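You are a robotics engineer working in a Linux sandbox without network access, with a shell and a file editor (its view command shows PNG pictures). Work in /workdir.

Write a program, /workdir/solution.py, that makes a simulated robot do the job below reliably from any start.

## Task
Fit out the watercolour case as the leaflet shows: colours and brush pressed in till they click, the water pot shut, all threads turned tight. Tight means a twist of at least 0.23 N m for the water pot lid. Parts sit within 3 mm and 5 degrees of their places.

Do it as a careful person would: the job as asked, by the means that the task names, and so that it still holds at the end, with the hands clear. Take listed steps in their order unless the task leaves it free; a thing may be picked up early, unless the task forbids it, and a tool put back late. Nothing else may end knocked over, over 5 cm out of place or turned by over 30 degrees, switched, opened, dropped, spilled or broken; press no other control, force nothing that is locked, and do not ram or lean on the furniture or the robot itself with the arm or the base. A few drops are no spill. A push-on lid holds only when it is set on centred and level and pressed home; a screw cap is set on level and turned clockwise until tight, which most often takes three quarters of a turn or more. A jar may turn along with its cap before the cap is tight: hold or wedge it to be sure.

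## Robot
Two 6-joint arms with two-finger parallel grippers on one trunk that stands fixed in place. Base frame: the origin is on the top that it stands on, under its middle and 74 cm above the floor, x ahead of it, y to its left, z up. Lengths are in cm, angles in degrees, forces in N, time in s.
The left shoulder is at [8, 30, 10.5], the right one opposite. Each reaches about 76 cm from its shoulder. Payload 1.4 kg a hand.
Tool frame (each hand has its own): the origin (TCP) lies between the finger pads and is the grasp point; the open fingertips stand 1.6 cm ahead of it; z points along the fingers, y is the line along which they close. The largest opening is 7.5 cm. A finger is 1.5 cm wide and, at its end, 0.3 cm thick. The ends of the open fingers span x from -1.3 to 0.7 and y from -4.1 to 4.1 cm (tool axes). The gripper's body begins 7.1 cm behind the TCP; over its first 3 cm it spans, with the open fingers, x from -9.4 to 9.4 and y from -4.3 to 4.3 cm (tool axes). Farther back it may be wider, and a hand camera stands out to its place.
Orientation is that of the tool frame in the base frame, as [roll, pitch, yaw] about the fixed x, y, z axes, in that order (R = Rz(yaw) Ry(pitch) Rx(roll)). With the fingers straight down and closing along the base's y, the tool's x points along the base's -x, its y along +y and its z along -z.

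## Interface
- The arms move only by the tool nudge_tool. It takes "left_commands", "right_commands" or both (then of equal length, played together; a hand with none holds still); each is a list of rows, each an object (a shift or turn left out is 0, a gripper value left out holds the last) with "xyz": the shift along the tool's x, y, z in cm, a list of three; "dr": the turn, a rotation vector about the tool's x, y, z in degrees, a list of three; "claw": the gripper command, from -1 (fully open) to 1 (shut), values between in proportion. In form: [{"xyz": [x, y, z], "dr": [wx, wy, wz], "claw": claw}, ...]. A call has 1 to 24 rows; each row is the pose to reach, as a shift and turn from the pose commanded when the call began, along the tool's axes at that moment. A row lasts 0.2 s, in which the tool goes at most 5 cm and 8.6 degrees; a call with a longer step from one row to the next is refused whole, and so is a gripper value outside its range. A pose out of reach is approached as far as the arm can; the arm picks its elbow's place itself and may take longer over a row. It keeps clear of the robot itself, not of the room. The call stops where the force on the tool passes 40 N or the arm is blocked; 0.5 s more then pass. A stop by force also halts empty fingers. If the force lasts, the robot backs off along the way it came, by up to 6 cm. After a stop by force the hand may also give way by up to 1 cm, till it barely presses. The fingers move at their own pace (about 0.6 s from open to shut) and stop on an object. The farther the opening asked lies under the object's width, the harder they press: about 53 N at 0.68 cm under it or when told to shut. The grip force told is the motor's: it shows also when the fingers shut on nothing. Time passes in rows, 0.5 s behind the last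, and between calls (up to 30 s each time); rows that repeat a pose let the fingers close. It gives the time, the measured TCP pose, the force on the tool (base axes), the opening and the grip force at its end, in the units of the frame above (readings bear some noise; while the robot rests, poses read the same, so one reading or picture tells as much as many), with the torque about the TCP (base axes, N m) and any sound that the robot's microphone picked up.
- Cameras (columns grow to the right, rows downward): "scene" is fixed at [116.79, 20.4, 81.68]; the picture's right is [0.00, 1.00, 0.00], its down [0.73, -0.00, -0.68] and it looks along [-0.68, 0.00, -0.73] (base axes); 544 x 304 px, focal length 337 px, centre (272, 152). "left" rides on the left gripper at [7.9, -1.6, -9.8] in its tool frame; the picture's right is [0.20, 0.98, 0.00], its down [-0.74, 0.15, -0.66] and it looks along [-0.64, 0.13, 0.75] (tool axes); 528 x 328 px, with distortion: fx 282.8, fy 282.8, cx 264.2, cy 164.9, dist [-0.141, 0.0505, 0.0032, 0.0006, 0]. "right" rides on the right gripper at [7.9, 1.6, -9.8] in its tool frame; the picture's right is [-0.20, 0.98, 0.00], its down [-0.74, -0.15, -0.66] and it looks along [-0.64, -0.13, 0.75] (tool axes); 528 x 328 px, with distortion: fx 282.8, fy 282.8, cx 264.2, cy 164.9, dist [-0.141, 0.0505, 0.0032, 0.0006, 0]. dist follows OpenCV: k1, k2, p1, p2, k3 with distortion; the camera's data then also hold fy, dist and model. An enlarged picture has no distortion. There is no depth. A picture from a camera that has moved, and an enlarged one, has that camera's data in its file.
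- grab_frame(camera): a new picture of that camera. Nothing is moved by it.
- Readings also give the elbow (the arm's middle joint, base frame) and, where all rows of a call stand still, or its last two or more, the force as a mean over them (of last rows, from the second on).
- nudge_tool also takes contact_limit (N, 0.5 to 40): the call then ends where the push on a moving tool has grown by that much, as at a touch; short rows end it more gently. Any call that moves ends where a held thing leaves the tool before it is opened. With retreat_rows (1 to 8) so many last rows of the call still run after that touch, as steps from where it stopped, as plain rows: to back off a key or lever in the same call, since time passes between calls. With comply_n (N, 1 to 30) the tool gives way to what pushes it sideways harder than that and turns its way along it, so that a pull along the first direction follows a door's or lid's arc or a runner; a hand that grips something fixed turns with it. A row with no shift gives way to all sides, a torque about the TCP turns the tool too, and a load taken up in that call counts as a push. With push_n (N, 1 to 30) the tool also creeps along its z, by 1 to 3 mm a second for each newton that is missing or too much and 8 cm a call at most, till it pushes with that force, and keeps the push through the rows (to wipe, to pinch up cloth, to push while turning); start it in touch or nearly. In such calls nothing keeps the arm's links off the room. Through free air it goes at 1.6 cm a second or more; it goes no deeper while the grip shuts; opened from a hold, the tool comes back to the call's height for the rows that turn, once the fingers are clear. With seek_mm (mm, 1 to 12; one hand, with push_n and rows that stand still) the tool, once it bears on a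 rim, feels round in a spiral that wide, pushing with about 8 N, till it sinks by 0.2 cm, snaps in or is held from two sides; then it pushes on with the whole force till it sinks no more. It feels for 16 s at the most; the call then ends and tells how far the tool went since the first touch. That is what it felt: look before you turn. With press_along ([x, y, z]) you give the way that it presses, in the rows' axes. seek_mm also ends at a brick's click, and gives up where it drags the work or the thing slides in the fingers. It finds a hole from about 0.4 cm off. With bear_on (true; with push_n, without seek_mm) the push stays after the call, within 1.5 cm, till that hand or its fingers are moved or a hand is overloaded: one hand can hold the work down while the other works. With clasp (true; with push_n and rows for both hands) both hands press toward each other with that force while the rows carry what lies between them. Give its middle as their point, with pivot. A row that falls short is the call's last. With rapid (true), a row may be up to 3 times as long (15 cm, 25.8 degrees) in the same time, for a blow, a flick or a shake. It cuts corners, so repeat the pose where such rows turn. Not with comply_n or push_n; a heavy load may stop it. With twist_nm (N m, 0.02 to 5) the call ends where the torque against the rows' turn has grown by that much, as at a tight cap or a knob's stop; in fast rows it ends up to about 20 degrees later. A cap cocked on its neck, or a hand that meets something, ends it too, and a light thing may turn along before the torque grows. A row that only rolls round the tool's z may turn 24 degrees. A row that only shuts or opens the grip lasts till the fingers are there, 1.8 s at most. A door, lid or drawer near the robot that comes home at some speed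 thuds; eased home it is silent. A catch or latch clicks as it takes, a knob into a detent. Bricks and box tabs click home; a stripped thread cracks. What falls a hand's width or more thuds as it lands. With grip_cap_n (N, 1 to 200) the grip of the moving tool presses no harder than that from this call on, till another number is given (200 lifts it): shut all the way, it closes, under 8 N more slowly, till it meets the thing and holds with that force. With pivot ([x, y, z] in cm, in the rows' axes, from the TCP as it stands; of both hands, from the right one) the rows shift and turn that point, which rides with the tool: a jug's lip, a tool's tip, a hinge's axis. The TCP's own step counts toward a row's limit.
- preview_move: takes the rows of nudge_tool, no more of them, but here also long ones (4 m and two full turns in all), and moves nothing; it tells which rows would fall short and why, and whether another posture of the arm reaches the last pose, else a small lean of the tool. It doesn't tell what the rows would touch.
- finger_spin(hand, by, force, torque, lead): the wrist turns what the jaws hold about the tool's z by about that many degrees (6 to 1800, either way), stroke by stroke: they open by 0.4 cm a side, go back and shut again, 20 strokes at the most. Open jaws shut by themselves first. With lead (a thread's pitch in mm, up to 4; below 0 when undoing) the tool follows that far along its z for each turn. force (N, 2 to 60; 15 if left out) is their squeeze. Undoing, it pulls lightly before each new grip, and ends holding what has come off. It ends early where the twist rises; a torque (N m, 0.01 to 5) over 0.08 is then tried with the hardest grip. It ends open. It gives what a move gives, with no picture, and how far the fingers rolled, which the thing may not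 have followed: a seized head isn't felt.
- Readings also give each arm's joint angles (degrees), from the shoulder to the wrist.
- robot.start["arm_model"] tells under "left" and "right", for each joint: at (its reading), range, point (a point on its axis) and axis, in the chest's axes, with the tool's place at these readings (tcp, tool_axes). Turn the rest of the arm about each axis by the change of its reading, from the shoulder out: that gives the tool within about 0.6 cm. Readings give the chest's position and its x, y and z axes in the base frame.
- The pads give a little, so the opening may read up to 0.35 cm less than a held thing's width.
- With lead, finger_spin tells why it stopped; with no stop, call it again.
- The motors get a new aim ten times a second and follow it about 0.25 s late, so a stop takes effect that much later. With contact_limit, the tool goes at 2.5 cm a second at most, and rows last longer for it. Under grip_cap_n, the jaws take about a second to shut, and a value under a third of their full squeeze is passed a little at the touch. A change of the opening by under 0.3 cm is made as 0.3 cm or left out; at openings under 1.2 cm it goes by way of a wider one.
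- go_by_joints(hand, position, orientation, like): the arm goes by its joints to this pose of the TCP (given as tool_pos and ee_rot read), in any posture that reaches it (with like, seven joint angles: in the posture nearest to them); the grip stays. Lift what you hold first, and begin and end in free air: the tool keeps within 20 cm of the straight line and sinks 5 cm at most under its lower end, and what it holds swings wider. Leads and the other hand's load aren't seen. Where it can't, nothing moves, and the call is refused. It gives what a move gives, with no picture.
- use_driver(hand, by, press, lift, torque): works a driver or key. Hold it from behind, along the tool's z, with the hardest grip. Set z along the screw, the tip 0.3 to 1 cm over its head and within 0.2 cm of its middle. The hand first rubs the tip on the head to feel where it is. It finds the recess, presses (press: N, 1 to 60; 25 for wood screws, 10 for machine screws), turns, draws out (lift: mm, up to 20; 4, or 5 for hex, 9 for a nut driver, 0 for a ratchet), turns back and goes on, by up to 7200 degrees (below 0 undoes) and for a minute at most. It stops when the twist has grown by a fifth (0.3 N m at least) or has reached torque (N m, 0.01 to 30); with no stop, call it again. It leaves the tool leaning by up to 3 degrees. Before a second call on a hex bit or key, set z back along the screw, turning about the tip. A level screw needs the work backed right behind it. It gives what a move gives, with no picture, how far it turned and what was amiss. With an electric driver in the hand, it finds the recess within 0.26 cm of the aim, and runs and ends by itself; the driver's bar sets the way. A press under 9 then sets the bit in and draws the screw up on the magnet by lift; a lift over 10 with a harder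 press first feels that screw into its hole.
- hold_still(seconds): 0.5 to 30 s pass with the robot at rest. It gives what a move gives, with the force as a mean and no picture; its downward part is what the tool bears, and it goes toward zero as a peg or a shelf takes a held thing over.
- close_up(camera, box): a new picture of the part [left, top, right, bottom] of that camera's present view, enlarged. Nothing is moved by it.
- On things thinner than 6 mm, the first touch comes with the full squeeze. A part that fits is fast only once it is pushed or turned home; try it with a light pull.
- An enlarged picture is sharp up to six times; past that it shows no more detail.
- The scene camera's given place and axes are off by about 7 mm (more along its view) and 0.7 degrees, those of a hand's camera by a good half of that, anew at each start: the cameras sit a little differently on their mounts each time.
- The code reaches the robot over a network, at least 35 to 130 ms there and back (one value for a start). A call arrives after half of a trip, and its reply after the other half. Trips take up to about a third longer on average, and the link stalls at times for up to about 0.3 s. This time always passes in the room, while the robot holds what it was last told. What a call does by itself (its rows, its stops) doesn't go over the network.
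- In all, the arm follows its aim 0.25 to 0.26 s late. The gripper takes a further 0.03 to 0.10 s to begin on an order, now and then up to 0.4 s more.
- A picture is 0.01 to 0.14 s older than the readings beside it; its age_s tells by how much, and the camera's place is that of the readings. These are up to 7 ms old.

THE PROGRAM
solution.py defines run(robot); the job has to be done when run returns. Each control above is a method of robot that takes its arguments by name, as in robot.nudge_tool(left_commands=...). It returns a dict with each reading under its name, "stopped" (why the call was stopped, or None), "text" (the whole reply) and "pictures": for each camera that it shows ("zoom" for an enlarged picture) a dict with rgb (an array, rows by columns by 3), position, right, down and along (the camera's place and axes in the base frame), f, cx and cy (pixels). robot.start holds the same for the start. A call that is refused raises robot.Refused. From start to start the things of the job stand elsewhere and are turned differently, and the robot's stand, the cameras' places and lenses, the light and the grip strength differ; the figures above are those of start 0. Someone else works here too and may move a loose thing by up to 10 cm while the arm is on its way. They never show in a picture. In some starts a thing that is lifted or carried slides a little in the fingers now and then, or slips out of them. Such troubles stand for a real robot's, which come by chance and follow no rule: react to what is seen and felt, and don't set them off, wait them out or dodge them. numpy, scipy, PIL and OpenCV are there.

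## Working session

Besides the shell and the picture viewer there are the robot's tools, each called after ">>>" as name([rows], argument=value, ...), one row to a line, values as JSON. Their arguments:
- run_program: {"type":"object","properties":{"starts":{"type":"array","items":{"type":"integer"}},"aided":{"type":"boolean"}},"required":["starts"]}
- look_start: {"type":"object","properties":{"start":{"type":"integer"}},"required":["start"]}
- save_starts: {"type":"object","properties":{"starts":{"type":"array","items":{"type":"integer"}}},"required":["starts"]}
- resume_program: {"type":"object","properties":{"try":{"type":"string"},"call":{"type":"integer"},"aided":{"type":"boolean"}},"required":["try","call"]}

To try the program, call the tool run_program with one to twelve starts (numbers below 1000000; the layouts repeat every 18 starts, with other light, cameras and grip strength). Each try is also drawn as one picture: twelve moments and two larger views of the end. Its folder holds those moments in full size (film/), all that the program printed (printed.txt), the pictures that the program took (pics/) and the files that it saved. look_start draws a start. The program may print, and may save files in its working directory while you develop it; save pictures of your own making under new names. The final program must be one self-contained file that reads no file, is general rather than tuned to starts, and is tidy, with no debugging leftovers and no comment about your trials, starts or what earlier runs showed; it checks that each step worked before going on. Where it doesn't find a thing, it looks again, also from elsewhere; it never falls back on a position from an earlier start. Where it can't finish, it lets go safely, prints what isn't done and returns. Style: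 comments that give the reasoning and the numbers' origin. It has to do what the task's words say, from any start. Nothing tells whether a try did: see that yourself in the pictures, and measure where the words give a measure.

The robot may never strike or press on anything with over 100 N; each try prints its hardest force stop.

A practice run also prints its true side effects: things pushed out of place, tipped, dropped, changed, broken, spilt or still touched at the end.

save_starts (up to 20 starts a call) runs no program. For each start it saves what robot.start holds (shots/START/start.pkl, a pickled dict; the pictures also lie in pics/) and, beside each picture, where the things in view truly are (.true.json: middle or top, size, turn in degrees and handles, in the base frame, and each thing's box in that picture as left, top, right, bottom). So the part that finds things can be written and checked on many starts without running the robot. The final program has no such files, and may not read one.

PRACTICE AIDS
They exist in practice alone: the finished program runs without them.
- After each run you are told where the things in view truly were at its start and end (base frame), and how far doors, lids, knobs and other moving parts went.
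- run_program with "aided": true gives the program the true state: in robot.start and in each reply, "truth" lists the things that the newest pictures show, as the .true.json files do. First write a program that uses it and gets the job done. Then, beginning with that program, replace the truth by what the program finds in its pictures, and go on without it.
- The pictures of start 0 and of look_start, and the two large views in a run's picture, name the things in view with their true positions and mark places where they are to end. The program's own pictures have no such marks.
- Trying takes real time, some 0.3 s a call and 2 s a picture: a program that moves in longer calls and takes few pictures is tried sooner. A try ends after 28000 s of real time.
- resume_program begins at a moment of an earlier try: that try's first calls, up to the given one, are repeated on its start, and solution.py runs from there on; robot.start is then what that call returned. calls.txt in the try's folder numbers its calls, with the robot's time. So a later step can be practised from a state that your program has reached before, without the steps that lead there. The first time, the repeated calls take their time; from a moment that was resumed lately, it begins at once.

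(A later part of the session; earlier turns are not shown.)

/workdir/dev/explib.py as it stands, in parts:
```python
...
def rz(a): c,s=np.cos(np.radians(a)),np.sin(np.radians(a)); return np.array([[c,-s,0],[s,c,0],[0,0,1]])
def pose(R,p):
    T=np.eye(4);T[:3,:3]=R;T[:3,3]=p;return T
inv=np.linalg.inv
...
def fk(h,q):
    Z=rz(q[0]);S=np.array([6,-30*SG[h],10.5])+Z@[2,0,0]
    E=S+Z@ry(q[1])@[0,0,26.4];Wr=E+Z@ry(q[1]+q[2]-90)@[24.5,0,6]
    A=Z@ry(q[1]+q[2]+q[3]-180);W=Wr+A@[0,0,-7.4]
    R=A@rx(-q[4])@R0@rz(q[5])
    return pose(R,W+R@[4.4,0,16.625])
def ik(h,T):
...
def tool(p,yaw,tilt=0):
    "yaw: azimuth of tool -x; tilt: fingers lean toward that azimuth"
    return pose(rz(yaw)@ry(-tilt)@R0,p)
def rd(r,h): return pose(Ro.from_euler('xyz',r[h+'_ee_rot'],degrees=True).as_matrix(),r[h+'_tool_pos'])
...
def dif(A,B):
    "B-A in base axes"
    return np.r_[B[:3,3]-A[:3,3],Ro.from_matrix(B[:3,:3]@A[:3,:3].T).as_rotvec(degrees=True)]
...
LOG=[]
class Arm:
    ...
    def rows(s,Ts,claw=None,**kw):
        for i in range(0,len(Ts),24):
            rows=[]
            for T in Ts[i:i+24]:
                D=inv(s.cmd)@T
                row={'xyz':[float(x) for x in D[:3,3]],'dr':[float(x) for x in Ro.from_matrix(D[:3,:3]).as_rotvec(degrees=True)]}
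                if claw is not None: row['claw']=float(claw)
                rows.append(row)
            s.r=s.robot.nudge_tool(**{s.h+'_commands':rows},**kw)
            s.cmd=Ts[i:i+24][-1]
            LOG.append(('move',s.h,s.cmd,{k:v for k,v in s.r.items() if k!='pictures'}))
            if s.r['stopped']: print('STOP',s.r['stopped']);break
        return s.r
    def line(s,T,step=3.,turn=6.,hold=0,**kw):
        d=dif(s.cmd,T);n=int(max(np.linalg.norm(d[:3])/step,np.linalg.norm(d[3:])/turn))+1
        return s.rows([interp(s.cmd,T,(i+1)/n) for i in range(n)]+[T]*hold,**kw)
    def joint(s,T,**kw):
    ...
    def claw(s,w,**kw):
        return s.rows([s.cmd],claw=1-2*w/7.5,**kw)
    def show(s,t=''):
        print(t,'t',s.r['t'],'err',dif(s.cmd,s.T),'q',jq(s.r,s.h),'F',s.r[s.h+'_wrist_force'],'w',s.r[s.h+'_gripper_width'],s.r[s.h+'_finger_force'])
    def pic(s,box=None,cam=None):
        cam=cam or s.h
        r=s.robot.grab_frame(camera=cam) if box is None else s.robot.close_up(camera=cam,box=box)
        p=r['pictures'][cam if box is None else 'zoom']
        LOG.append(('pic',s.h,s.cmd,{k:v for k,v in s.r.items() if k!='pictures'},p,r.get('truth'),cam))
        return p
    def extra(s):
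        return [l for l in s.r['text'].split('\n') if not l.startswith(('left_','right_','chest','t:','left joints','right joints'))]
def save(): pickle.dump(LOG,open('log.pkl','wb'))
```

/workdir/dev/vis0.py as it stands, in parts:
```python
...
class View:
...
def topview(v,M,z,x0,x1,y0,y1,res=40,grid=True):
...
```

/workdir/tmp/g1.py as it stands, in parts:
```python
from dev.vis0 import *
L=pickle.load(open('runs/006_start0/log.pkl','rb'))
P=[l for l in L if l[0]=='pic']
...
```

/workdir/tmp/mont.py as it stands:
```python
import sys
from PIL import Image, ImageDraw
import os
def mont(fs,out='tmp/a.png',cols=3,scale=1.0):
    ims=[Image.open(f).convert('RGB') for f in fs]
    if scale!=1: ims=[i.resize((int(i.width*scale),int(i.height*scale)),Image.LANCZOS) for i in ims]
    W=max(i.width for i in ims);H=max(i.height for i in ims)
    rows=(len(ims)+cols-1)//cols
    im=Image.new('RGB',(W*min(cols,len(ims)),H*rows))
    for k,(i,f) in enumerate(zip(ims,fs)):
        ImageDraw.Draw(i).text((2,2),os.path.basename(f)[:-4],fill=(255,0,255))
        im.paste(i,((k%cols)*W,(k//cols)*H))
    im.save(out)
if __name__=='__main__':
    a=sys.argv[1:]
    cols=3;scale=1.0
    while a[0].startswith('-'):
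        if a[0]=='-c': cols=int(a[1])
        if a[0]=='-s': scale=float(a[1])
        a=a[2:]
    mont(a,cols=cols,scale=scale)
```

View /workdir/tmp/a.png

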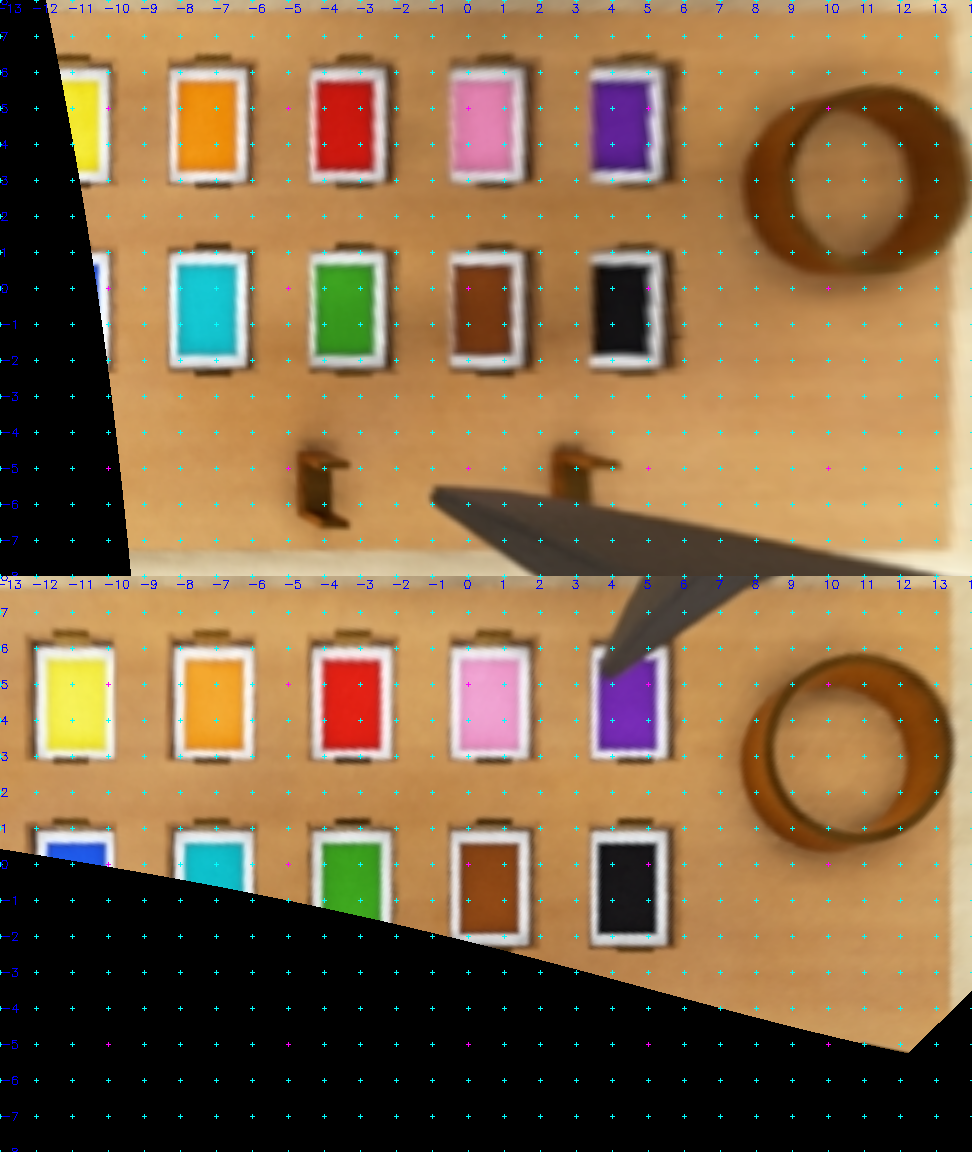

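```bash
cd /workdir; cat > tmp/g4.py <<'E'
from tmp.g2 import *
F=pickle.load(open('tmp/fits.pkl','rb'))['006_start0']
g,use,Ms=pickle.load(open('tmp/ba.pkl','rb'))
V=[View(F[i][0][4]) for i in use]
Ms=[M@pose(np.eye(3),[g['x0']+13.5,g['y0']+7.5,g['zt']-1.4]) for M in Ms]
def circ(x,y,z,r): t=np.radians(np.arange(0,361,6));return np.c_[x+r*np.cos(t),y+r*np.sin(t),z+0*t]
def crop(v,M,c,half,lines,size=400):
    u=v.pix(ap(M,c));k=size/2/(half*v.f[0]/ap(M,c)[2])
    A=np.array([[k,0,size/2-k*u[0]],[0,k,size/2-k*u[1]]])
    im=cv2.warpAffine(v.rgb,A,(size,size),flags=cv2.INTER_CUBIC)
    for L in lines:
        p=(v.pix(ap(M,L))-u)*k+size/2
        cv2.polylines(im,[np.round(p*16).astype(np.int32)],False,(0,255,255),1,cv2.LINE_AA,4)
    return im
if __name__=='__main__':
    rx_,ry_,zt=10.1,2.7,2.6
    ring=[circ(rx_,ry_,1.4,2.4),circ(rx_,ry_,zt,2.4),circ(rx_,ry_,zt,2.1)]
    cl=[]
    for x in (-4.3,2.7):
        for dx in (-.3,.3):
            cl.append(np.array([[x+dx,-5.5+y,z] for y,z in ((-.85,1.4),(-.85,3),(-.62,3),(-.62,1.8),(.62,1.8),(.62,3),(.85,3),(.85,1.4),(-.85,1.4))]))
    top=[crop(V[k],Ms[k],[10,2.7,2],3.5,ring) for k in (0,2,7,9)]
    mid=[crop(V[k],Ms[k],[x,-5.5,2],1.8,cl) for k,x in ((1,-4.3),(6,-4.3),(5,2.7),(3,2.7))]
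    bot=[crop(V[k],Ms[k],[x,-5.5,2],1.8,cl) for k,x in ((7,-4.3),(7,2.7),(8,-4.3),(6,2.7))]
    wr(np.vstack([np.hstack(top),np.hstack(mid),np.hstack(bot)]))
E
./py tmp/g4.py
```

```text
(no output)
```

View /workdir/tmp/a.png

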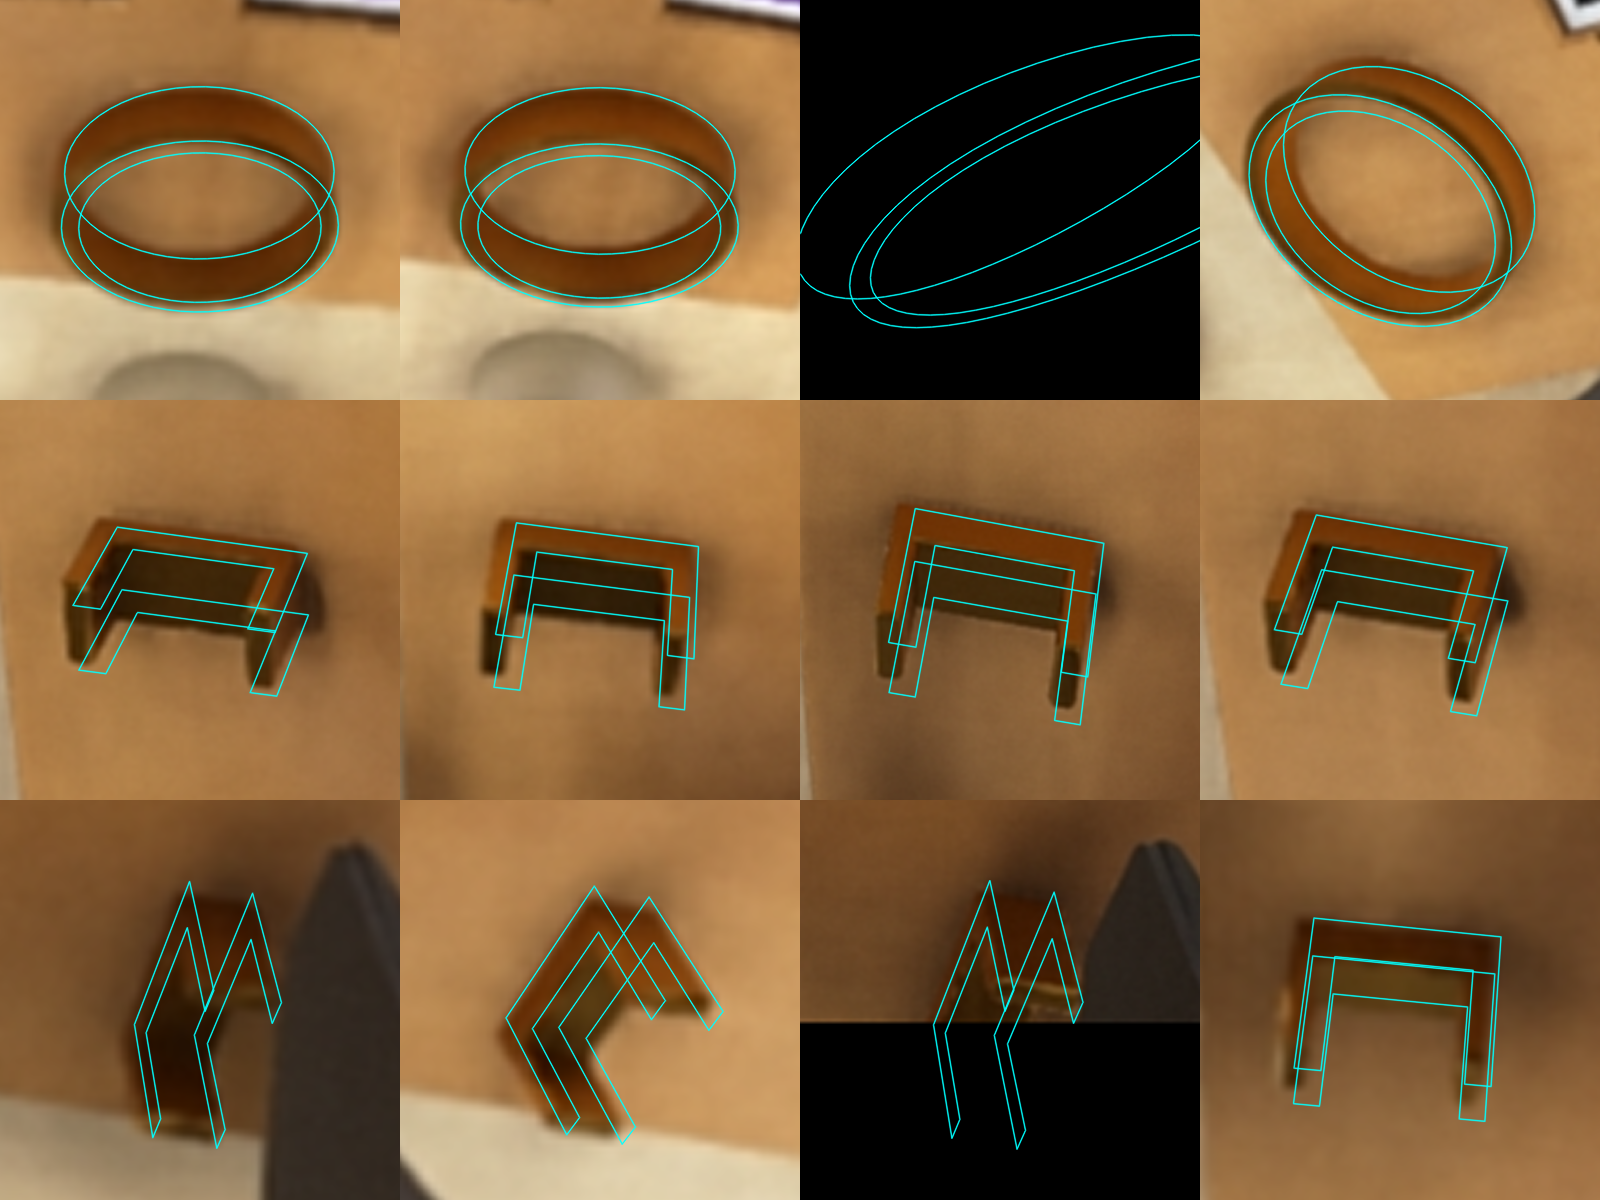

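```bash
cd /workdir; cat > tmp/g5.py <<'E'
from dev.vis0 import *
im=cv2.imread('runs/002_start0/pics/007_zoom.png')[...,::-1].copy()
m=((im[...,2]<120)&(im[...,0]<200)).astype(np.uint8)
m=cv2.morphologyEx(m,cv2.MORPH_CLOSE,np.ones((3,3)));m=cv2.morphologyEx(m,cv2.MORPH_OPEN,np.ones((5,5)))
cs,_=cv2.findContours(m,cv2.RETR_EXTERNAL,cv2.CHAIN_APPROX_NONE)
c=[c for c in cs if cv2.pointPolygonTest(c,(260,190),False)>0][0][:,0].astype(float)
q=np.array([[199,62],[368,170],[305,262],[145,151]],float)
lines=[]
for i in range(4):
    a,b=q[i],q[(i+1)%4];d=(b-a)/np.linalg.norm(b-a);t=(c-a)@d;e=(c-a)@[-d[1],d[0]]
    p=c[(abs(e)<4)&(t>8)&(t<np.linalg.norm(b-a)-8)];mu=p.mean(0);n=np.linalg.svd(p-mu)[2][1];lines.append(np.r_[n,-n@mu])
Q=np.array([np.cross(lines[i-1],lines[i]) for i in range(4)]);Q=Q[:,:2]/Q[:,2:];print(Q)
res=55
D=np.array([[-13.5,7.5],[13.5,7.5],[13.5,-7.5],[-13.5,-7.5]]);D=np.c_[(D[:,0]+14)*res,(8-D[:,1])*res]
out=cv2.warpPerspective(im,cv2.getPerspectiveTransform(Q.astype('f'),D.astype('f')),(28*res,16*res),flags=cv2.INTER_CUBIC)
for x in range(-13,14):
    for y in range(-7,8): cv2.drawMarker(out,((x+14)*res,(8-y)*res),(0,255,255),0,5)
    cv2.putText(out,str(x),((x+14)*res-6,14),0,.5,(0,0,255))
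L=pickle.load(open('runs/006_start0/log.pkl','rb'))
P=[l for l in L if l[0]=='pic']
v=View(P[2][4]);M=inv(v.T)@pose(rz(47),[45.1,46.8,0])
t=topview(v,M,1.8,-14,14,-3,3,res)
wr(np.vstack([out,t]))
E
./py tmp/g5.py
```

```text
[[200.12  62.01]
 [366.62 170.29]
 [303.22 262.31]
 [144.71 151.34]]
```

View /workdir/tmp/a.png

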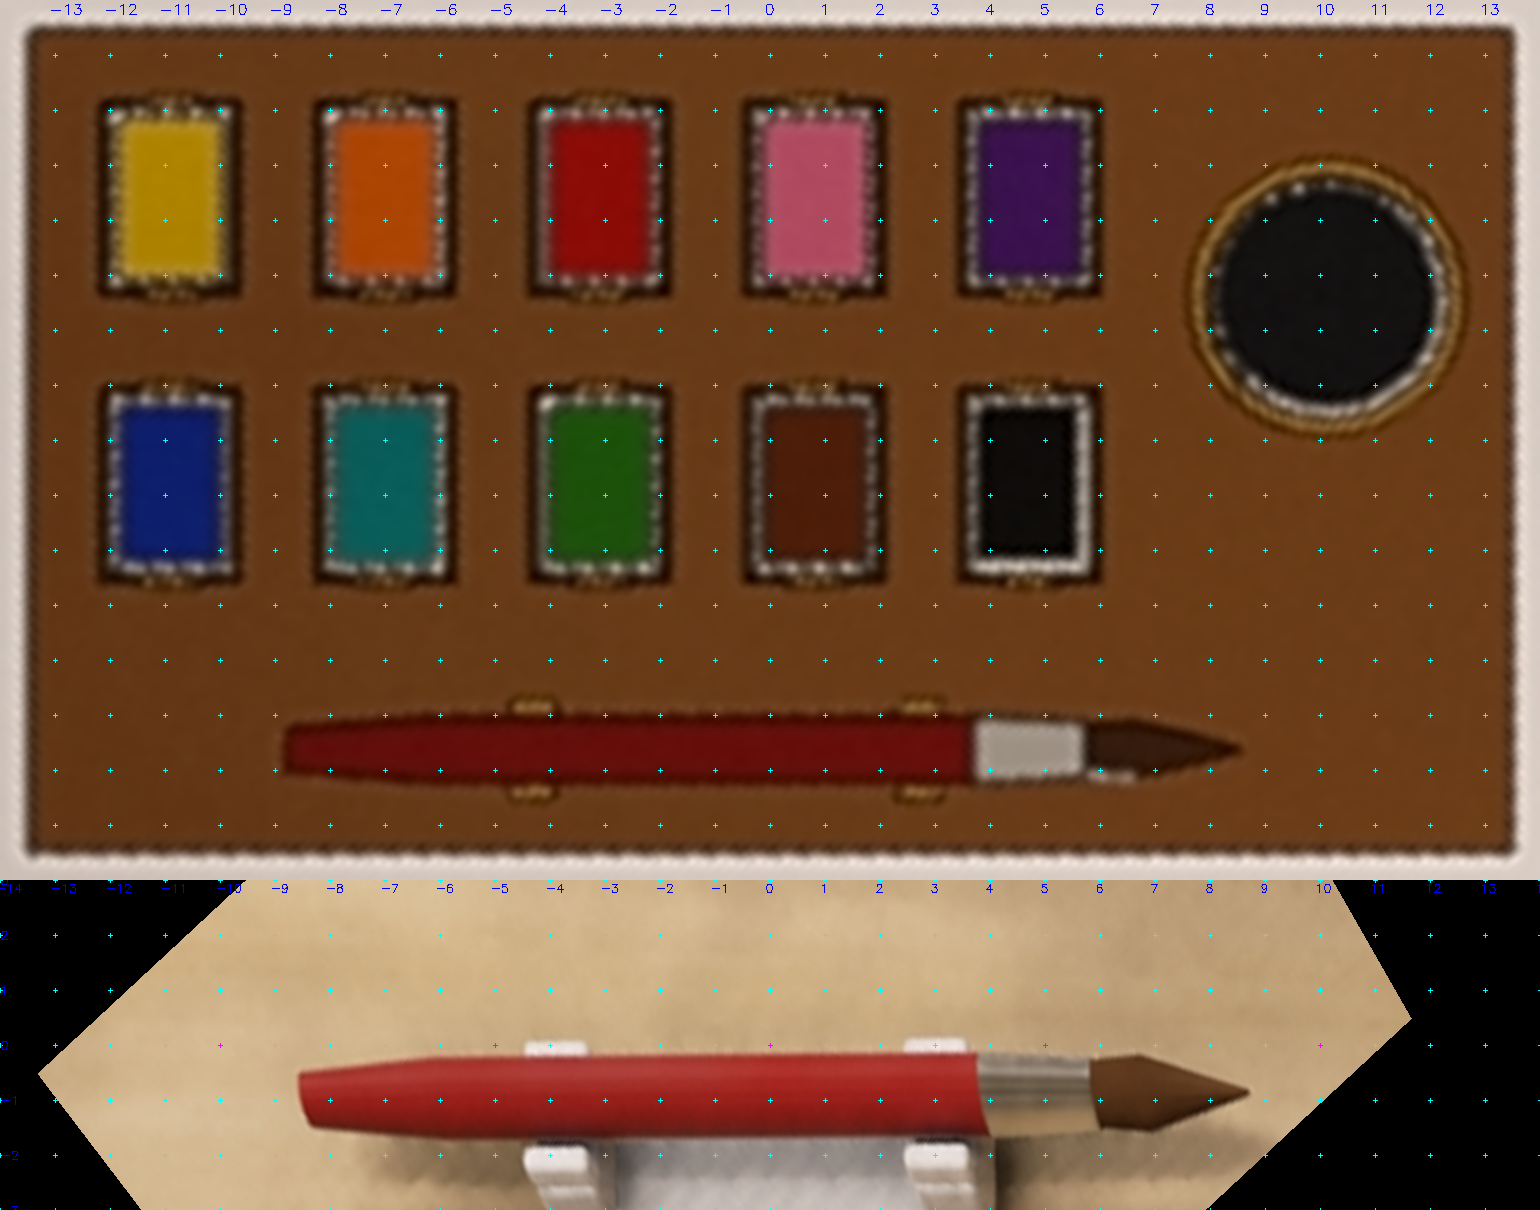

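```bash
cd /workdir; cat > tmp/k1.py <<'E'
from tmp.g2 import *
def jac(h,q):
    T=fk(h,q);return np.array([dif(T,fk(h,q+1e-4*np.eye(6)[j]))/1e-4 for j in range(6)]).T
for run in ('005_start0','006_start0','006_start5'):
    L=pickle.load(open(f'runs/{run}/log.pkl','rb'))
    E=[];Tq=[]
    for l in L:
        if l[0]!='move': continue
        r=l[3];q=ik('left',rd(r,'left'));qc=ik('left',l[2]);J=jac('left',q)
        tau=(J[:3]*np.degrees(1)/100).T@r['left_wrist_force']+J[3:].T@r['left_moment']
        E.append(np.radians(qc-q));Tq.append(tau)
    E=np.array(E);Tq=np.array(Tq)
    for j in range(6):
        A=np.c_[E[:,j],np.ones(len(E))];x=np.linalg.lstsq(A,Tq[:,j],rcond=None)[0];print(run,j,x,'%.3f'%np.std(A@x-Tq[:,j]),end=' | ')
    print()
# finger tips in start pictures
ims=[]
for s in range(6):
    for h in ('left','right'):
        im=cv2.imread(f'shots/{s}/pics/000_{h}.png')[...,::-1]
        ims.append(cv2.resize(im[90:190,140:400],None,fx=2,fy=2,interpolation=cv2.INTER_CUBIC))
wr(np.vstack([np.hstack(ims[i:i+3]) for i in range(0,12,3)]))
E
./py tmp/k1.py
```

```text
005_start0 0 [-15.98   0.06] 0.188 | 005_start0 1 [17.81  0.34] 0.366 | 005_start0 2 [-83.3   -0.78] 0.441 | 005_start0 3 [47.98 -0.18] 0.449 | 005_start0 4 [-1.65 -0.  ] 0.087 | 005_start0 5 [-1.74 -0.02] 0.077 | 
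006_start0 0 [-22.25  -0.12] 0.192 | 006_start0 1 [12.1   0.04] 0.467 | 006_start0 2 [-83.5    0.11] 0.524 | 006_start0 3 [-12.46  -0.02] 0.805 | 006_start0 4 [-5.35  0.07] 0.106 | 006_start0 5 [-2.06 -0.04] 0.081 | 
006_start5 0 [-26.25  -0.03] 0.207 | 006_start5 1 [8.15 0.06] 0.489 | 006_start5 2 [-65.22   0.15] 0.665 | 006_start5 3 [-16.87  -0.  ] 0.741 | 006_start5 4 [-3.53  0.03] 0.095 | 006_start5 5 [-1.41 -0.02] 0.070 | 
```

View /workdir/tmp/a.png

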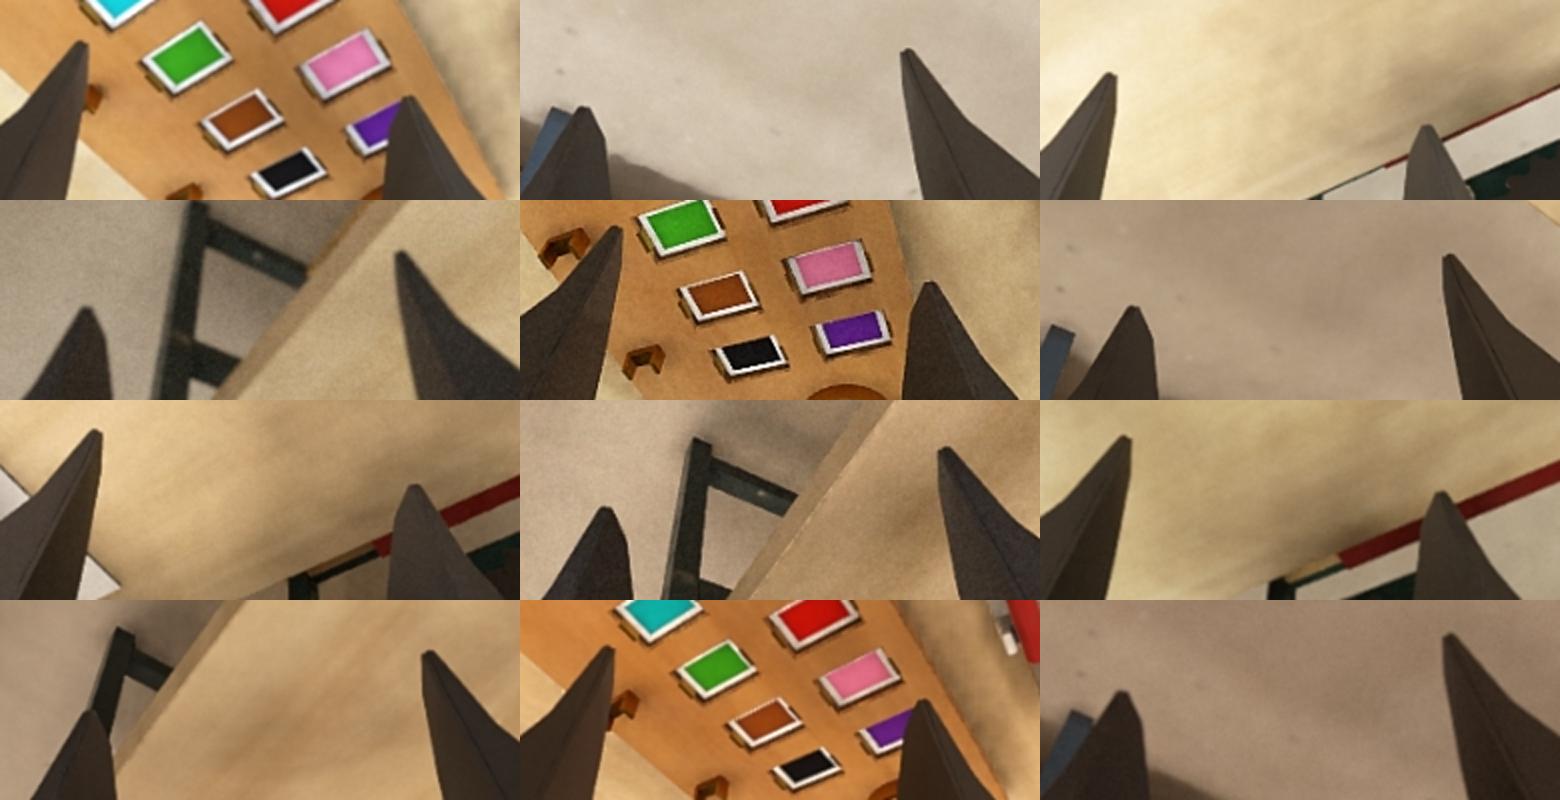

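>>> save_starts(starts=[18,19,24,25,27,33])

```text
shots/18: start.pkl, pics/000_scene.true.json, pics/000_right.true.json, pics/000_left.true.json
shots/19: start.pkl, pics/000_scene.true.json, pics/000_right.true.json, pics/000_left.true.json
shots/24: start.pkl, pics/000_scene.true.json, pics/000_right.true.json, pics/000_left.true.json
shots/25: start.pkl, pics/000_scene.true.json, pics/000_right.true.json, pics/000_left.true.json
shots/27: start.pkl, pics/000_scene.true.json, pics/000_right.true.json, pics/000_left.true.json
start 33: the simulator could not run this start; take another
```

```bash
cd /workdir; python3 tmp/mont.py -c 3 shots/{18,19,24,25,27}/pics/000_scene.png; python3 -c "
import json,pickle
for s in (18,19,24,25,27):
    d=json.load(open(f'shots/{s}/pics/000_scene.true.json'))
    c=json.load(open(f'shots/{s}/pics/000_scene.json'))
    st=pickle.load(open(f'shots/{s}/start.pkl','rb'))
    print(s,c['position'],c['f'],st['left_tool_pos'],st['right_tool_pos'],[ (t['centre'],t['yaw']) for t in d['things'][:3]], st['pictures']['left']['f'],st['pictures']['left']['dist'])
"
cat > tmp/k2.py <<'E'
from tmp.g2 import *
def jac(h,q):
    T=fk(h,q);return np.array([dif(T,fk(h,q+1e-4*np.eye(6)[j]))/1e-4 for j in range(6)]).T
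L=pickle.load(open(f'runs/006_start0/log.pkl','rb'))
L=[l for l in L if l[0]=='move'][-108:]
X=np.array([np.r_[np.radians(ik('left',l[2])-ik('left',rd(l[3],'left'))),1] for l in L])
Y=np.array([np.r_[l[3]['left_wrist_force'],l[3]['left_moment']] for l in L])
B=np.linalg.lstsq(X,Y,rcond=None)[0];print(B.T,np.std(X@B-Y,0))
J=jac('left',ik('left',L[50][2]));J[:3]*=np.degrees(1)/100
print(J.T@B.T)
E
./py tmp/k2.py;  python3 tmp/mont.py -c 3 shots/{18,19,24,25,27}/pics/000_scene.png
```

```text
18 [129.51, 17.19, 63.83] 372.4 [39.96, 29.2, 11.62] [40.1, -29.29, 12.27] [([46.6, 30.1, 1.5], 45.0), ([57.9, 46.5, 2.2], 51.0), ([51.6, 10.6, 0.8], 32.0)] 282.8 [-0.141   0.0505  0.0032  0.0006  0.    ]
19 [-15.87, -2.42, 94.09] 417.6 [38.84, 21.89, 12.05] [18.86, -63.08, 11.56] [([43.5, -33.6, 1.5], -60.0), ([67.0, -37.1, 2.2], -19.0), ([26.6, -23.1, 0.8], -65.0)] 282.8 [-0.141   0.0505  0.0032  0.0006  0.    ]
24 [-49.02, 65.2, 90.19] 417.6 [40.05, 29.24, 11.51] [39.84, -29.21, 12.19] [([21.7, -20.0, 1.5], -98.0), ([29.8, -39.8, 2.2], -81.0), ([15.0, 3.2, 0.8], -118.0)] 282.8 [-0.141   0.0505  0.0032  0.0006  0.    ]
25 [-54.39, 111.74, 100.15] 417.6 [40.03, 29.26, 11.49] [40.0, -29.34, 12.25] [([22.2, -19.7, 1.5], -98.0), ([35.4, -39.1, 2.2], -98.0), ([7.5, -4.0, 0.8], -130.0)] 282.8 [-0.141   0.0505  0.0032  0.0006  0.    ]
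27 [133.33, 74.85, 106.5] 417.6 [9.32, 55.73, 11.28] [39.98, -29.32, 12.24] [([48.9, 27.3, 1.5], 48.0), ([54.6, 51.4, 2.2], 39.0), ([43.9, 6.7, 0.8], 20.0)] 282.8 [-0.141   0.0505  0.0032  0.0006  0.    ]
[[ 62.33 -99.92 154.34   9.95  -8.02  -0.39  -0.37]
 [-77.14  14.27  -5.88  -6.19   5.57  -5.34  -0.34]
 [ 41.57  21.66 101.05   0.71  -6.63   3.62  -0.24]
 [ -2.01  -0.73  -0.92  -0.22   4.13  -0.58   0.  ]
 [  0.49   0.36  -0.46  -3.73  -0.16   0.54  -0.  ]
 [  0.63  -0.3    0.65  -0.51   0.7    3.04   0.01]] [1.18 0.48 0.67 0.02 0.02 0.02]
[[-27.     2.39   2.64  -2.59   2.6    1.    -0.13]
 [-15.47  -6.26 -38.94  -4.12   2.57  -0.8    0.09]
 [-26.41  20.1  -63.81  -6.48   3.77  -0.36   0.14]
 [-15.57  25.03 -37.5   -6.24   2.05   0.56   0.08]
 [ 14.39  -0.45   0.85   1.02  -5.08   1.08   0.05]
 [ -4.89   1.95  -2.81  -0.04   0.23  -3.29  -0.02]]
```

View /workdir/tmp/a.png

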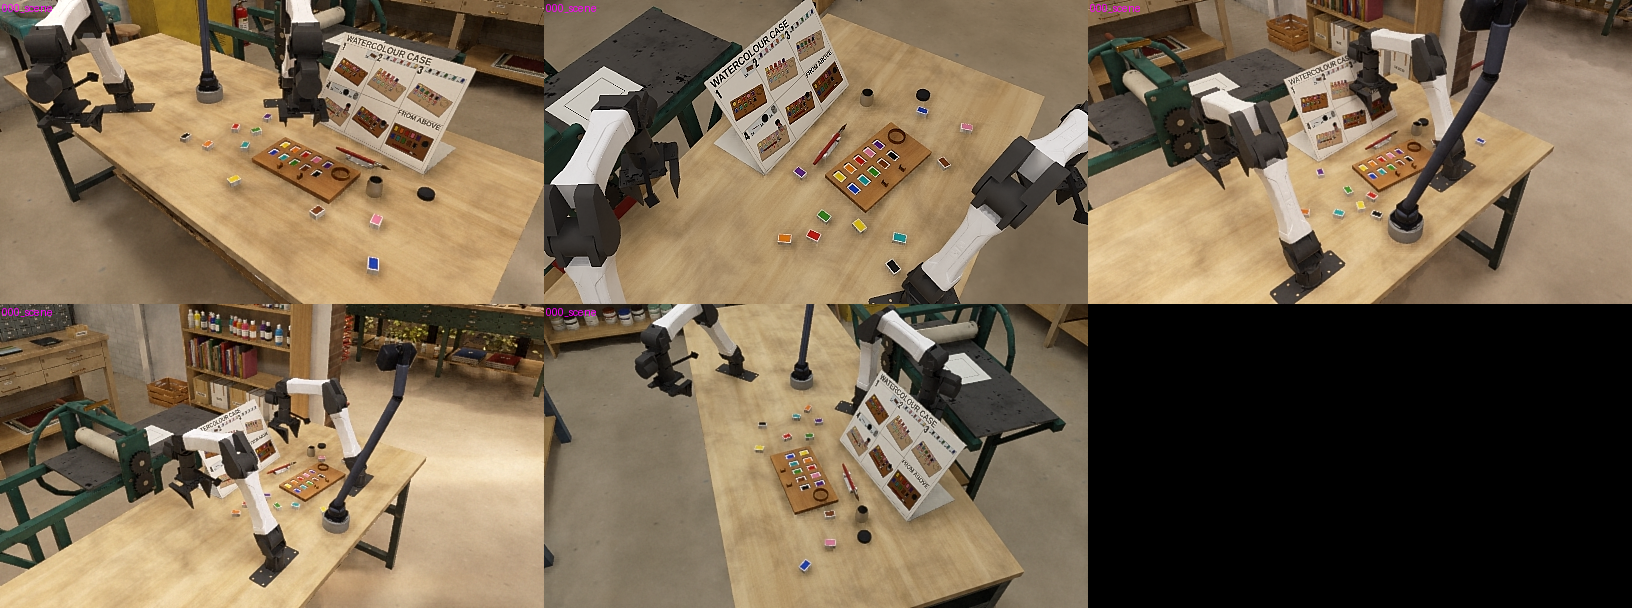

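```bash
cd /workdir; cat > dev/e3.py <<'E'
def run(robot):
    a=Arm(robot,'left');b=Arm(robot,'right')
    a.joint(tool([42,8,8],-20,0))
    for w in (7.5,3.0,0):
        a.claw(w);a.show('w');a.pic()
        if w!=3: a.pic([130,90,400,190])
    a.pic([220,105,310,160])
    # the hand from three sides, seen by the other hand
    b.joint(tool([30,-22,14],75,45));a.claw(7.5)
    for yaw in (0,-90,-135):
        a.joint(tool([36,8,8],yaw,0));a.rows([a.cmd]*2);p=b.pic()
        LOG.append(('other',a.T,a.r['left_gripper_width']))
    a.claw(0);b.pic();LOG.append(('other',a.T,0))
    # stiffness: press the shut fingers on the table
    T=tool([44,16,2.2],0,0);a.joint(tool([44,16,6],0,0));a.line(T)
    for dz in (0,-1,-2,-3,-4,-5,-6,-7,-8,-6,-4,-2,0,2):
        U=T.copy();U[2,3]+=dz;a.rows([U]*3);print(dz,dif(T,a.T),ik('left',a.cmd)-ik('left',a.T),a.r['left_wrist_force'],a.r['left_moment'],a.extra())
        if dz in (-1,-7): a.pic()
    a.line(tool([44,16,8],0,0))
    # pulses
    q0=ik('left',a.cmd);D=[.5,1.7,1.1,1.4,1.3,1.]
    for j in range(5):
        out=[]
        for k in (1.3,1.3,1.6,2,-1.3,-1.3,-1.6,-2):
            q=ik('left',a.T);c=q.copy();c[j]+=k*D[j];a.rows([fk('left',c),fk('left',q)]);out.append((k,round((ik('left',a.T)-q)[j],2)))
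        print(j,' '.join(f'{x}:{y}' for x,y in out))
    save()
E
cat dev/explib.py dev/e3.py > solution.py; ./py -c "
from dev.explib import *
print(ik('right',tool([30,-22,14],75,45)),[ik('left',tool([36,8,8],y,0)) for y in (0,-90,-135)])"
```

```text
[ -0.92 -15.84 119.24  62.93 -43.3  -70.47] [array([-32.6 ,  31.09,  75.13,  73.78,  -0.  , -32.6 ]), array([-41.35,  28.97,  78.36,  72.67,  -0.  ,  48.65]), array([-43.04,  21.67,  88.95,  69.39,  -0.  ,  91.96])]
```

>>> run_program(starts=[9], aided=true)

```text
start 9: the program crashed; ended at 47 s after 43 calls; force stops 1, the hardest at 40 N; side effects: none; picture: runs/008_start9/film.png
truly, at the start (base frame, cm): watercolour case middle [48.9, 27.3, 1.5], turned 48.0 degrees; water pot middle [54.6, 51.4, 2.2], turned 39.0 degrees; watercolour block middle [43.9, 6.7, 0.8], turned 20.0 degrees; watercolour block middle [15.2, 11.2, 0.8], turned 96.0 degrees; watercolour block middle [33.7, 12.3, 0.8], turned 56.0 degrees; watercolour block middle [68.1, 47.1, 0.8], turned 25.0 degrees; watercolour block middle [20.3, 18.7, 0.8], turned 38.0 degrees; watercolour block middle [78.1, 44.1, 0.8], turned 79.0 degrees; watercolour block middle [21.9, 9.7, 0.8], turned 19.0 degrees; watercolour block middle [29.6, 19.6, 0.8], turned 38.0 degrees; watercolour block middle [58.7, 42.4, 0.8], turned 37.0 degrees; watercolour block middle [32.2, 0.6, 0.8], turned 26.0 degrees; water pot lid middle [61.0, 55.1, 0.7], turned -118.0 degrees; travel brush middle [43.9, 42.8, 1.8], turned 42.0 degrees; watercolour leaflet middle [29.7, 52.8, 13.3], turned 55.0 degrees; etching press bed middle [-25.5, 59.4, 11.4], slid to 0.0 (shut 0.0, open 38.0)
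truly, at the end (base frame, cm): watercolour case middle [49.0, 27.1, 1.5], turned 49.0 degrees; watercolour block middle [12.3, 14.1, 0.8], turned 153.0 degrees; watercolour block middle [21.1, -1.4, 0.8], turned 5.0 degrees; watercolour block middle [68.1, 47.1, 0.8], turned 25.0 degrees; watercolour block middle [20.4, 24.6, 0.8], turned 95.0 degrees; watercolour block middle [78.1, 44.1, 0.8], turned 79.0 degrees; watercolour block middle [15.4, 18.2, 0.8], turned -37.0 degrees; watercolour block middle [20.0, 2.1, 0.8], turned 50.0 degrees; watercolour block middle [58.7, 42.4, 0.8], turned 37.0 degrees; watercolour block middle [21.3, -4.6, 0.8], turned 5.0 degrees; watercolour leaflet middle [45.4, 13.2, 4.2], turned 34.0 degrees
truly, parts that move: etching press bed slides from 0 (shut) to 380 (open) mm: 0 at the start, 0 to 0 on the way, 0 at the end
.37 -12.93  -8.2   -1.31] [4.2, -0.1, 8.1] [0.05, 0.69, -0.16] ['stops so far: 1, the hardest at 40 N', 'stopped in row 3 (left hand): the force on the tool passed its limit at 40 N (the readings are from after the stop); the commanded pose is now the measured one']
-6 [-1.14 -1.95  5.02 -9.11 -0.89 -1.48] [ -0.16   9.94   8.35 -14.7   -8.43  -1.38] [8.4, -1.5, 11.9] [0.22, 0.81, -0.28] ['stops so far: 1, the hardest at 40 N']
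-7 [-1.09 -2.11  5.01 -9.82 -1.48 -1.53] [ -0.17  11.39   8.26 -15.28  -8.92  -1.36] [9.2, -0.8, 16.9] [0.31, 1.09, -0.37] ['stops so far: 1, the hardest at 40 N']
-8 [ -1.03  -2.27   4.98 -10.42  -1.97  -1.59] [ -0.15  12.73   8.29 -15.99  -9.35  -1.33] [9.5, -1.1, 19.3] [0.37, 1.25, -0.49] ['stops so far: 1, the hardest at 40 N']
-6 [ -1.07  -2.27   5.07 -10.42  -1.87  -1.58] [ -0.15  10.95   6.82 -12.84  -9.38  -1.33] [-0.9, 0.6, 9.5] [0.12, 0.65, -0.25] ['stops so far: 1, the hardest at 40 N']
-4 [-1.09 -1.88  5.34 -9.11 -1.09 -1.49] [ -0.25   8.58   6.78 -11.58  -8.37  -1.47] [-8.2, 2.5, -2.2] [-0.06, -0.05, -0.03] ['stops so far: 1, the hardest at 40 N']
-2 [-1.   -1.73  6.88 -9.01 -1.3  -1.31] [ -0.43   7.39   7.7  -11.16  -8.22  -1.46] [-6.4, 1.8, -4.4] [-0.13, -0.01, -0.03] ['stops so far: 1, the hardest at 40 N']
0 [-0.9  -1.67  9.03 -9.12 -1.71 -1.24] [ -0.55   6.19  10.06 -11.91  -8.2   -1.48] [-7.2, 1.1, -3.1] [-0.1, -0.01, -0.01] ['stops so far: 1, the hardest at 40 N']
2 [-1.26 -1.52 11.08 -8.91 -1.11 -1.19] [ -0.58   4.85  12.4  -13.54  -8.18  -1.51] [-7.5, 1.5, -3.0] [-0.08, -0.1, 0.02] ['stops so far: 1, the hardest at 40 N']
Traceback (most recent call last):
  File "solution.py", line 116, in run
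    q=ik('left',a.T);c=q.copy();c[j]+=k*D[j];a.rows([fk('left',c),fk('left',q)]);out.append((k,round((ik('left',a.T)-q)[j],2)))
                                             ~~~~~~^^^^^^^^^^^^^^^^^^^^^^^^^^^^^
  File "solution.py", line 58, in rows
    s.r=s.robot.nudge_tool(**{s.h+'_commands':rows},**kw)
        ~~~~~~~~~~~~~~~~~~^^^^^^^^^^^^^^^^^^^^^^^^^^^^^^^
Refused: row 1 steps farther than a row can; nothing moved
```

```bash
cd /workdir; python3 - <<'E'
s=open('dev/explib.py').read()
s=s.replace("if s.r['stopped']: print('STOP',s.r['stopped']);break","if s.r['stopped']:\n                print('STOP',s.r['stopped'])\n                if 'now the measured' in s.r['text']: s.cmd=s.T\n                break")
open('dev/explib.py','w').write(s)
E
cat dev/explib.py dev/e3.py > solution.py
```

```text
(no output)
```

>>> run_program(starts=[0])

```text
start 0: the program ran to its end; ended at 82 s after 82 calls; force stops 0; side effects: none; picture: runs/009_start0/film.png
truly, at the start (base frame, cm): watercolour case middle [46.6, 30.1, 1.5], turned 45.0 degrees; water pot middle [57.9, 46.5, 2.2], turned 51.0 degrees; watercolour block middle [51.6, 10.6, 0.8], turned 32.0 degrees; watercolour block middle [34.1, 2.2, 0.8], turned 56.0 degrees; watercolour block middle [24.4, 10.3, 0.8], turned 75.0 degrees; watercolour block middle [68.8, 44.0, 0.8], turned 57.0 degrees; watercolour block middle [18.4, 20.9, 0.8], turned 61.0 degrees; watercolour block middle [81.0, 39.8, 0.8], turned 73.0 degrees; watercolour block middle [35.4, 13.5, 0.8], turned 72.0 degrees; watercolour block middle [27.0, 16.9, 0.8], turned 21.0 degrees; watercolour block middle [64.9, 30.8, 0.8], turned 37.0 degrees; watercolour block middle [29.0, -5.3, 0.8], turned 57.0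 degrees; water pot lid middle [59.9, 59.4, 0.7], turned -116.0 degrees; travel brush middle [45.1, 46.8, 1.8], turned 47.0 degrees; brush rest middle [44.6, 46.3, 0.9], turned 47.0 degrees; watercolour leaflet middle [29.2, 56.3, 13.3], turned 39.0 degrees
truly, at the end (base frame, cm): watercolour case middle [46.6, 30.1, 1.5], turned 45.0 degrees; water pot middle [57.9, 46.5, 2.2], turned 51.0 degrees; watercolour block middle [51.6, 10.6, 0.8], turned 32.0 degrees; watercolour block middle [34.1, 2.2, 0.8], turned 56.0 degrees; watercolour block middle [24.4, 10.3, 0.8], turned 75.0 degrees; watercolour block middle [68.8, 44.0, 0.8], turned 57.0 degrees; watercolour block middle [18.4, 20.9, 0.8], turned 61.0 degrees; watercolour block middle [81.0, 39.8, 0.8], turned 73.0 degrees; watercolour block middle [35.4, 13.5, 0.8], turned 72.0 degrees; watercolour block middle [27.0, 16.9, 0.8], turned 21.0 degrees; watercolour block middle [64.9, 30.8, 0.8], turned 37.0 degrees; watercolour block middle [29.0, -5.3, 0.8], turned 57.0 degrees; water pot lid middle [59.9, 59.4, 0.7], turned -116.0 degrees; travel brush middle [45.1, 46.8, 1.8], turned 47.0 degrees; brush rest middle [44.6, 46.3, 0.9], turned 47.0 degrees; watercolour leaflet middle [29.2, 56.3, 13.3], turned 39.0 degrees
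w t 2.5 err [-0.1  -0.29  0.41 -1.51 -0.61 -0.81] q [-30.5  46.3  48.8  83.6   0.9  -9.7] F [-8.4, 4.7, -3.2] w 7.49 0.0
w t 3.8 err [-0.08 -0.33  0.41 -1.35 -0.78 -0.71] q [-30.5  46.3  48.8  83.5   0.8  -9.9] F [-5.0, 2.2, -1.3] w 3.04 0.0
w t 4.8 err [-0.05 -0.34  0.56 -1.35 -0.78 -0.71] q [-30.5  46.5  48.1  84.    0.8  -9.9] F [-9.1, 5.3, -3.4] w 0.0 38.3
0 [-0.09 -0.34  1.16 -0.91 -0.49 -1.2 ] [ 0.3   1.1   0.87 -1.22 -0.71 -0.9 ] [-0.8, -0.9, 2.0] [0.0, 0.1, -0.07] []
-1 [-0.03 -0.34  0.37 -1.01 -0.69 -1.21] [ 0.26  1.36  0.94 -1.34 -0.75 -0.94] [0.4, -1.1, 1.7] [-0.03, 0.07, -0.07] []
-2 [ 0.   -0.35 -0.61 -1.01 -0.79 -1.21] [ 0.27  1.49  0.79 -1.22 -0.72 -0.93] [0.1, 0.4, 1.8] [0.0, 0.1, -0.05] []
-3 [ 0.04 -0.36 -0.71 -1.01 -0.89 -1.21] [ 0.28  2.04  1.96 -2.84 -0.69 -0.92] [3.2, -1.7, 8.6] [0.08, 0.11, -0.07] []
-4 [ 0.04 -0.36 -0.76 -1.11 -0.99 -1.11] [ 0.25  2.81  2.86 -4.39 -0.75 -0.86] [5.4, -1.8, 16.1] [0.15, 0.12, -0.1] []
-5 [ 0.03 -0.34 -0.78 -1.21 -1.29 -1.11] [ 0.22  3.91  3.32 -5.63 -0.76 -0.88] [3.8, -1.2, 18.1] [0.12, 0.18, -0.09] []
-6 [ 0.03 -0.34 -0.83 -1.31 -1.49 -1.12] [ 0.21  4.92  3.86 -6.95 -0.79 -0.89] [4.3, -1.2, 22.1] [0.11, 0.24, -0.08] []
-7 [-0.03 -0.34 -0.93 -1.32 -1.59 -1.12] [ 0.25  5.96  4.19 -8.24 -0.76 -0.86] [2.2, -0.4, 24.8] [0.19, 0.24, -0.06] []
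-8 [-0.11 -0.31 -1.08 -1.31 -1.49 -1.12] [ 0.23  6.91  4.56 -9.65 -0.79 -0.87] [2.3, -0.5, 28.4] [0.17, 0.29, -0.03] []
-6 [ 0.04 -0.36 -0.84 -1.52 -1.89 -1.12] [ 0.2   5.34  3.17 -6.25 -0.86 -0.9 ] [-0.9, 0.1, 20.5] [0.1, 0.14, -0.1] []
-4 [ 0.01 -0.34 -0.76 -1.52 -1.89 -1.12] [ 0.19  3.94  1.08 -2.75 -0.86 -0.92] [-3.5, 1.6, 12.2] [0.06, 0.0, -0.04] []
-2 [-0.02 -0.32 -0.64 -1.41 -1.49 -1.12] [ 0.17  2.39 -0.71  0.17 -0.89 -0.93] [-7.2, 2.2, 1.9] [0.01, -0.07, -0.08] []
0 [ 0.   -0.32  0.25 -1.11 -0.69 -1.01] [ 0.17  0.87 -0.8   0.92 -0.84 -0.83] [-6.7, 1.9, -1.7] [-0.09, -0.07, -0.07] []
2 [-0.15 -0.28  1.78 -0.9   0.01 -1.  ] [ 0.18  0.33 -1.07  1.01 -0.86 -0.82] [-6.8, 1.0, -2.2] [-0.05, -0.06, -0.07] []
0 1.3:-0.11 1.3:-0.01 1.6:-0.01 2:0.01 -1.3:-0.03 -1.3:0.0 -1.6:-0.02 -2:-0.01
1 1.3:-0.03 1.3:0.04 1.6:-0.06 2:0.35 -1.3:0.0 -1.3:-0.07 -1.6:-0.02 -2:-0.18
2 1.3:-0.16 1.3:0.18 1.6:0.49 2:0.79 -1.3:-0.11 -1.3:0.02 -1.6:-0.0 -2:-0.29
3 1.3:0.03 1.3:0.14 1.6:0.14 2:0.45 -1.3:0.03 -1.3:-0.02 -1.6:-0.12 -2:-0.32
4 1.3:0.13 1.3:-0.0 1.6:0.19 2:0.32 -1.3:0.0 -1.3:-0.0 -1.6:-0.13 -2:-0.19
```

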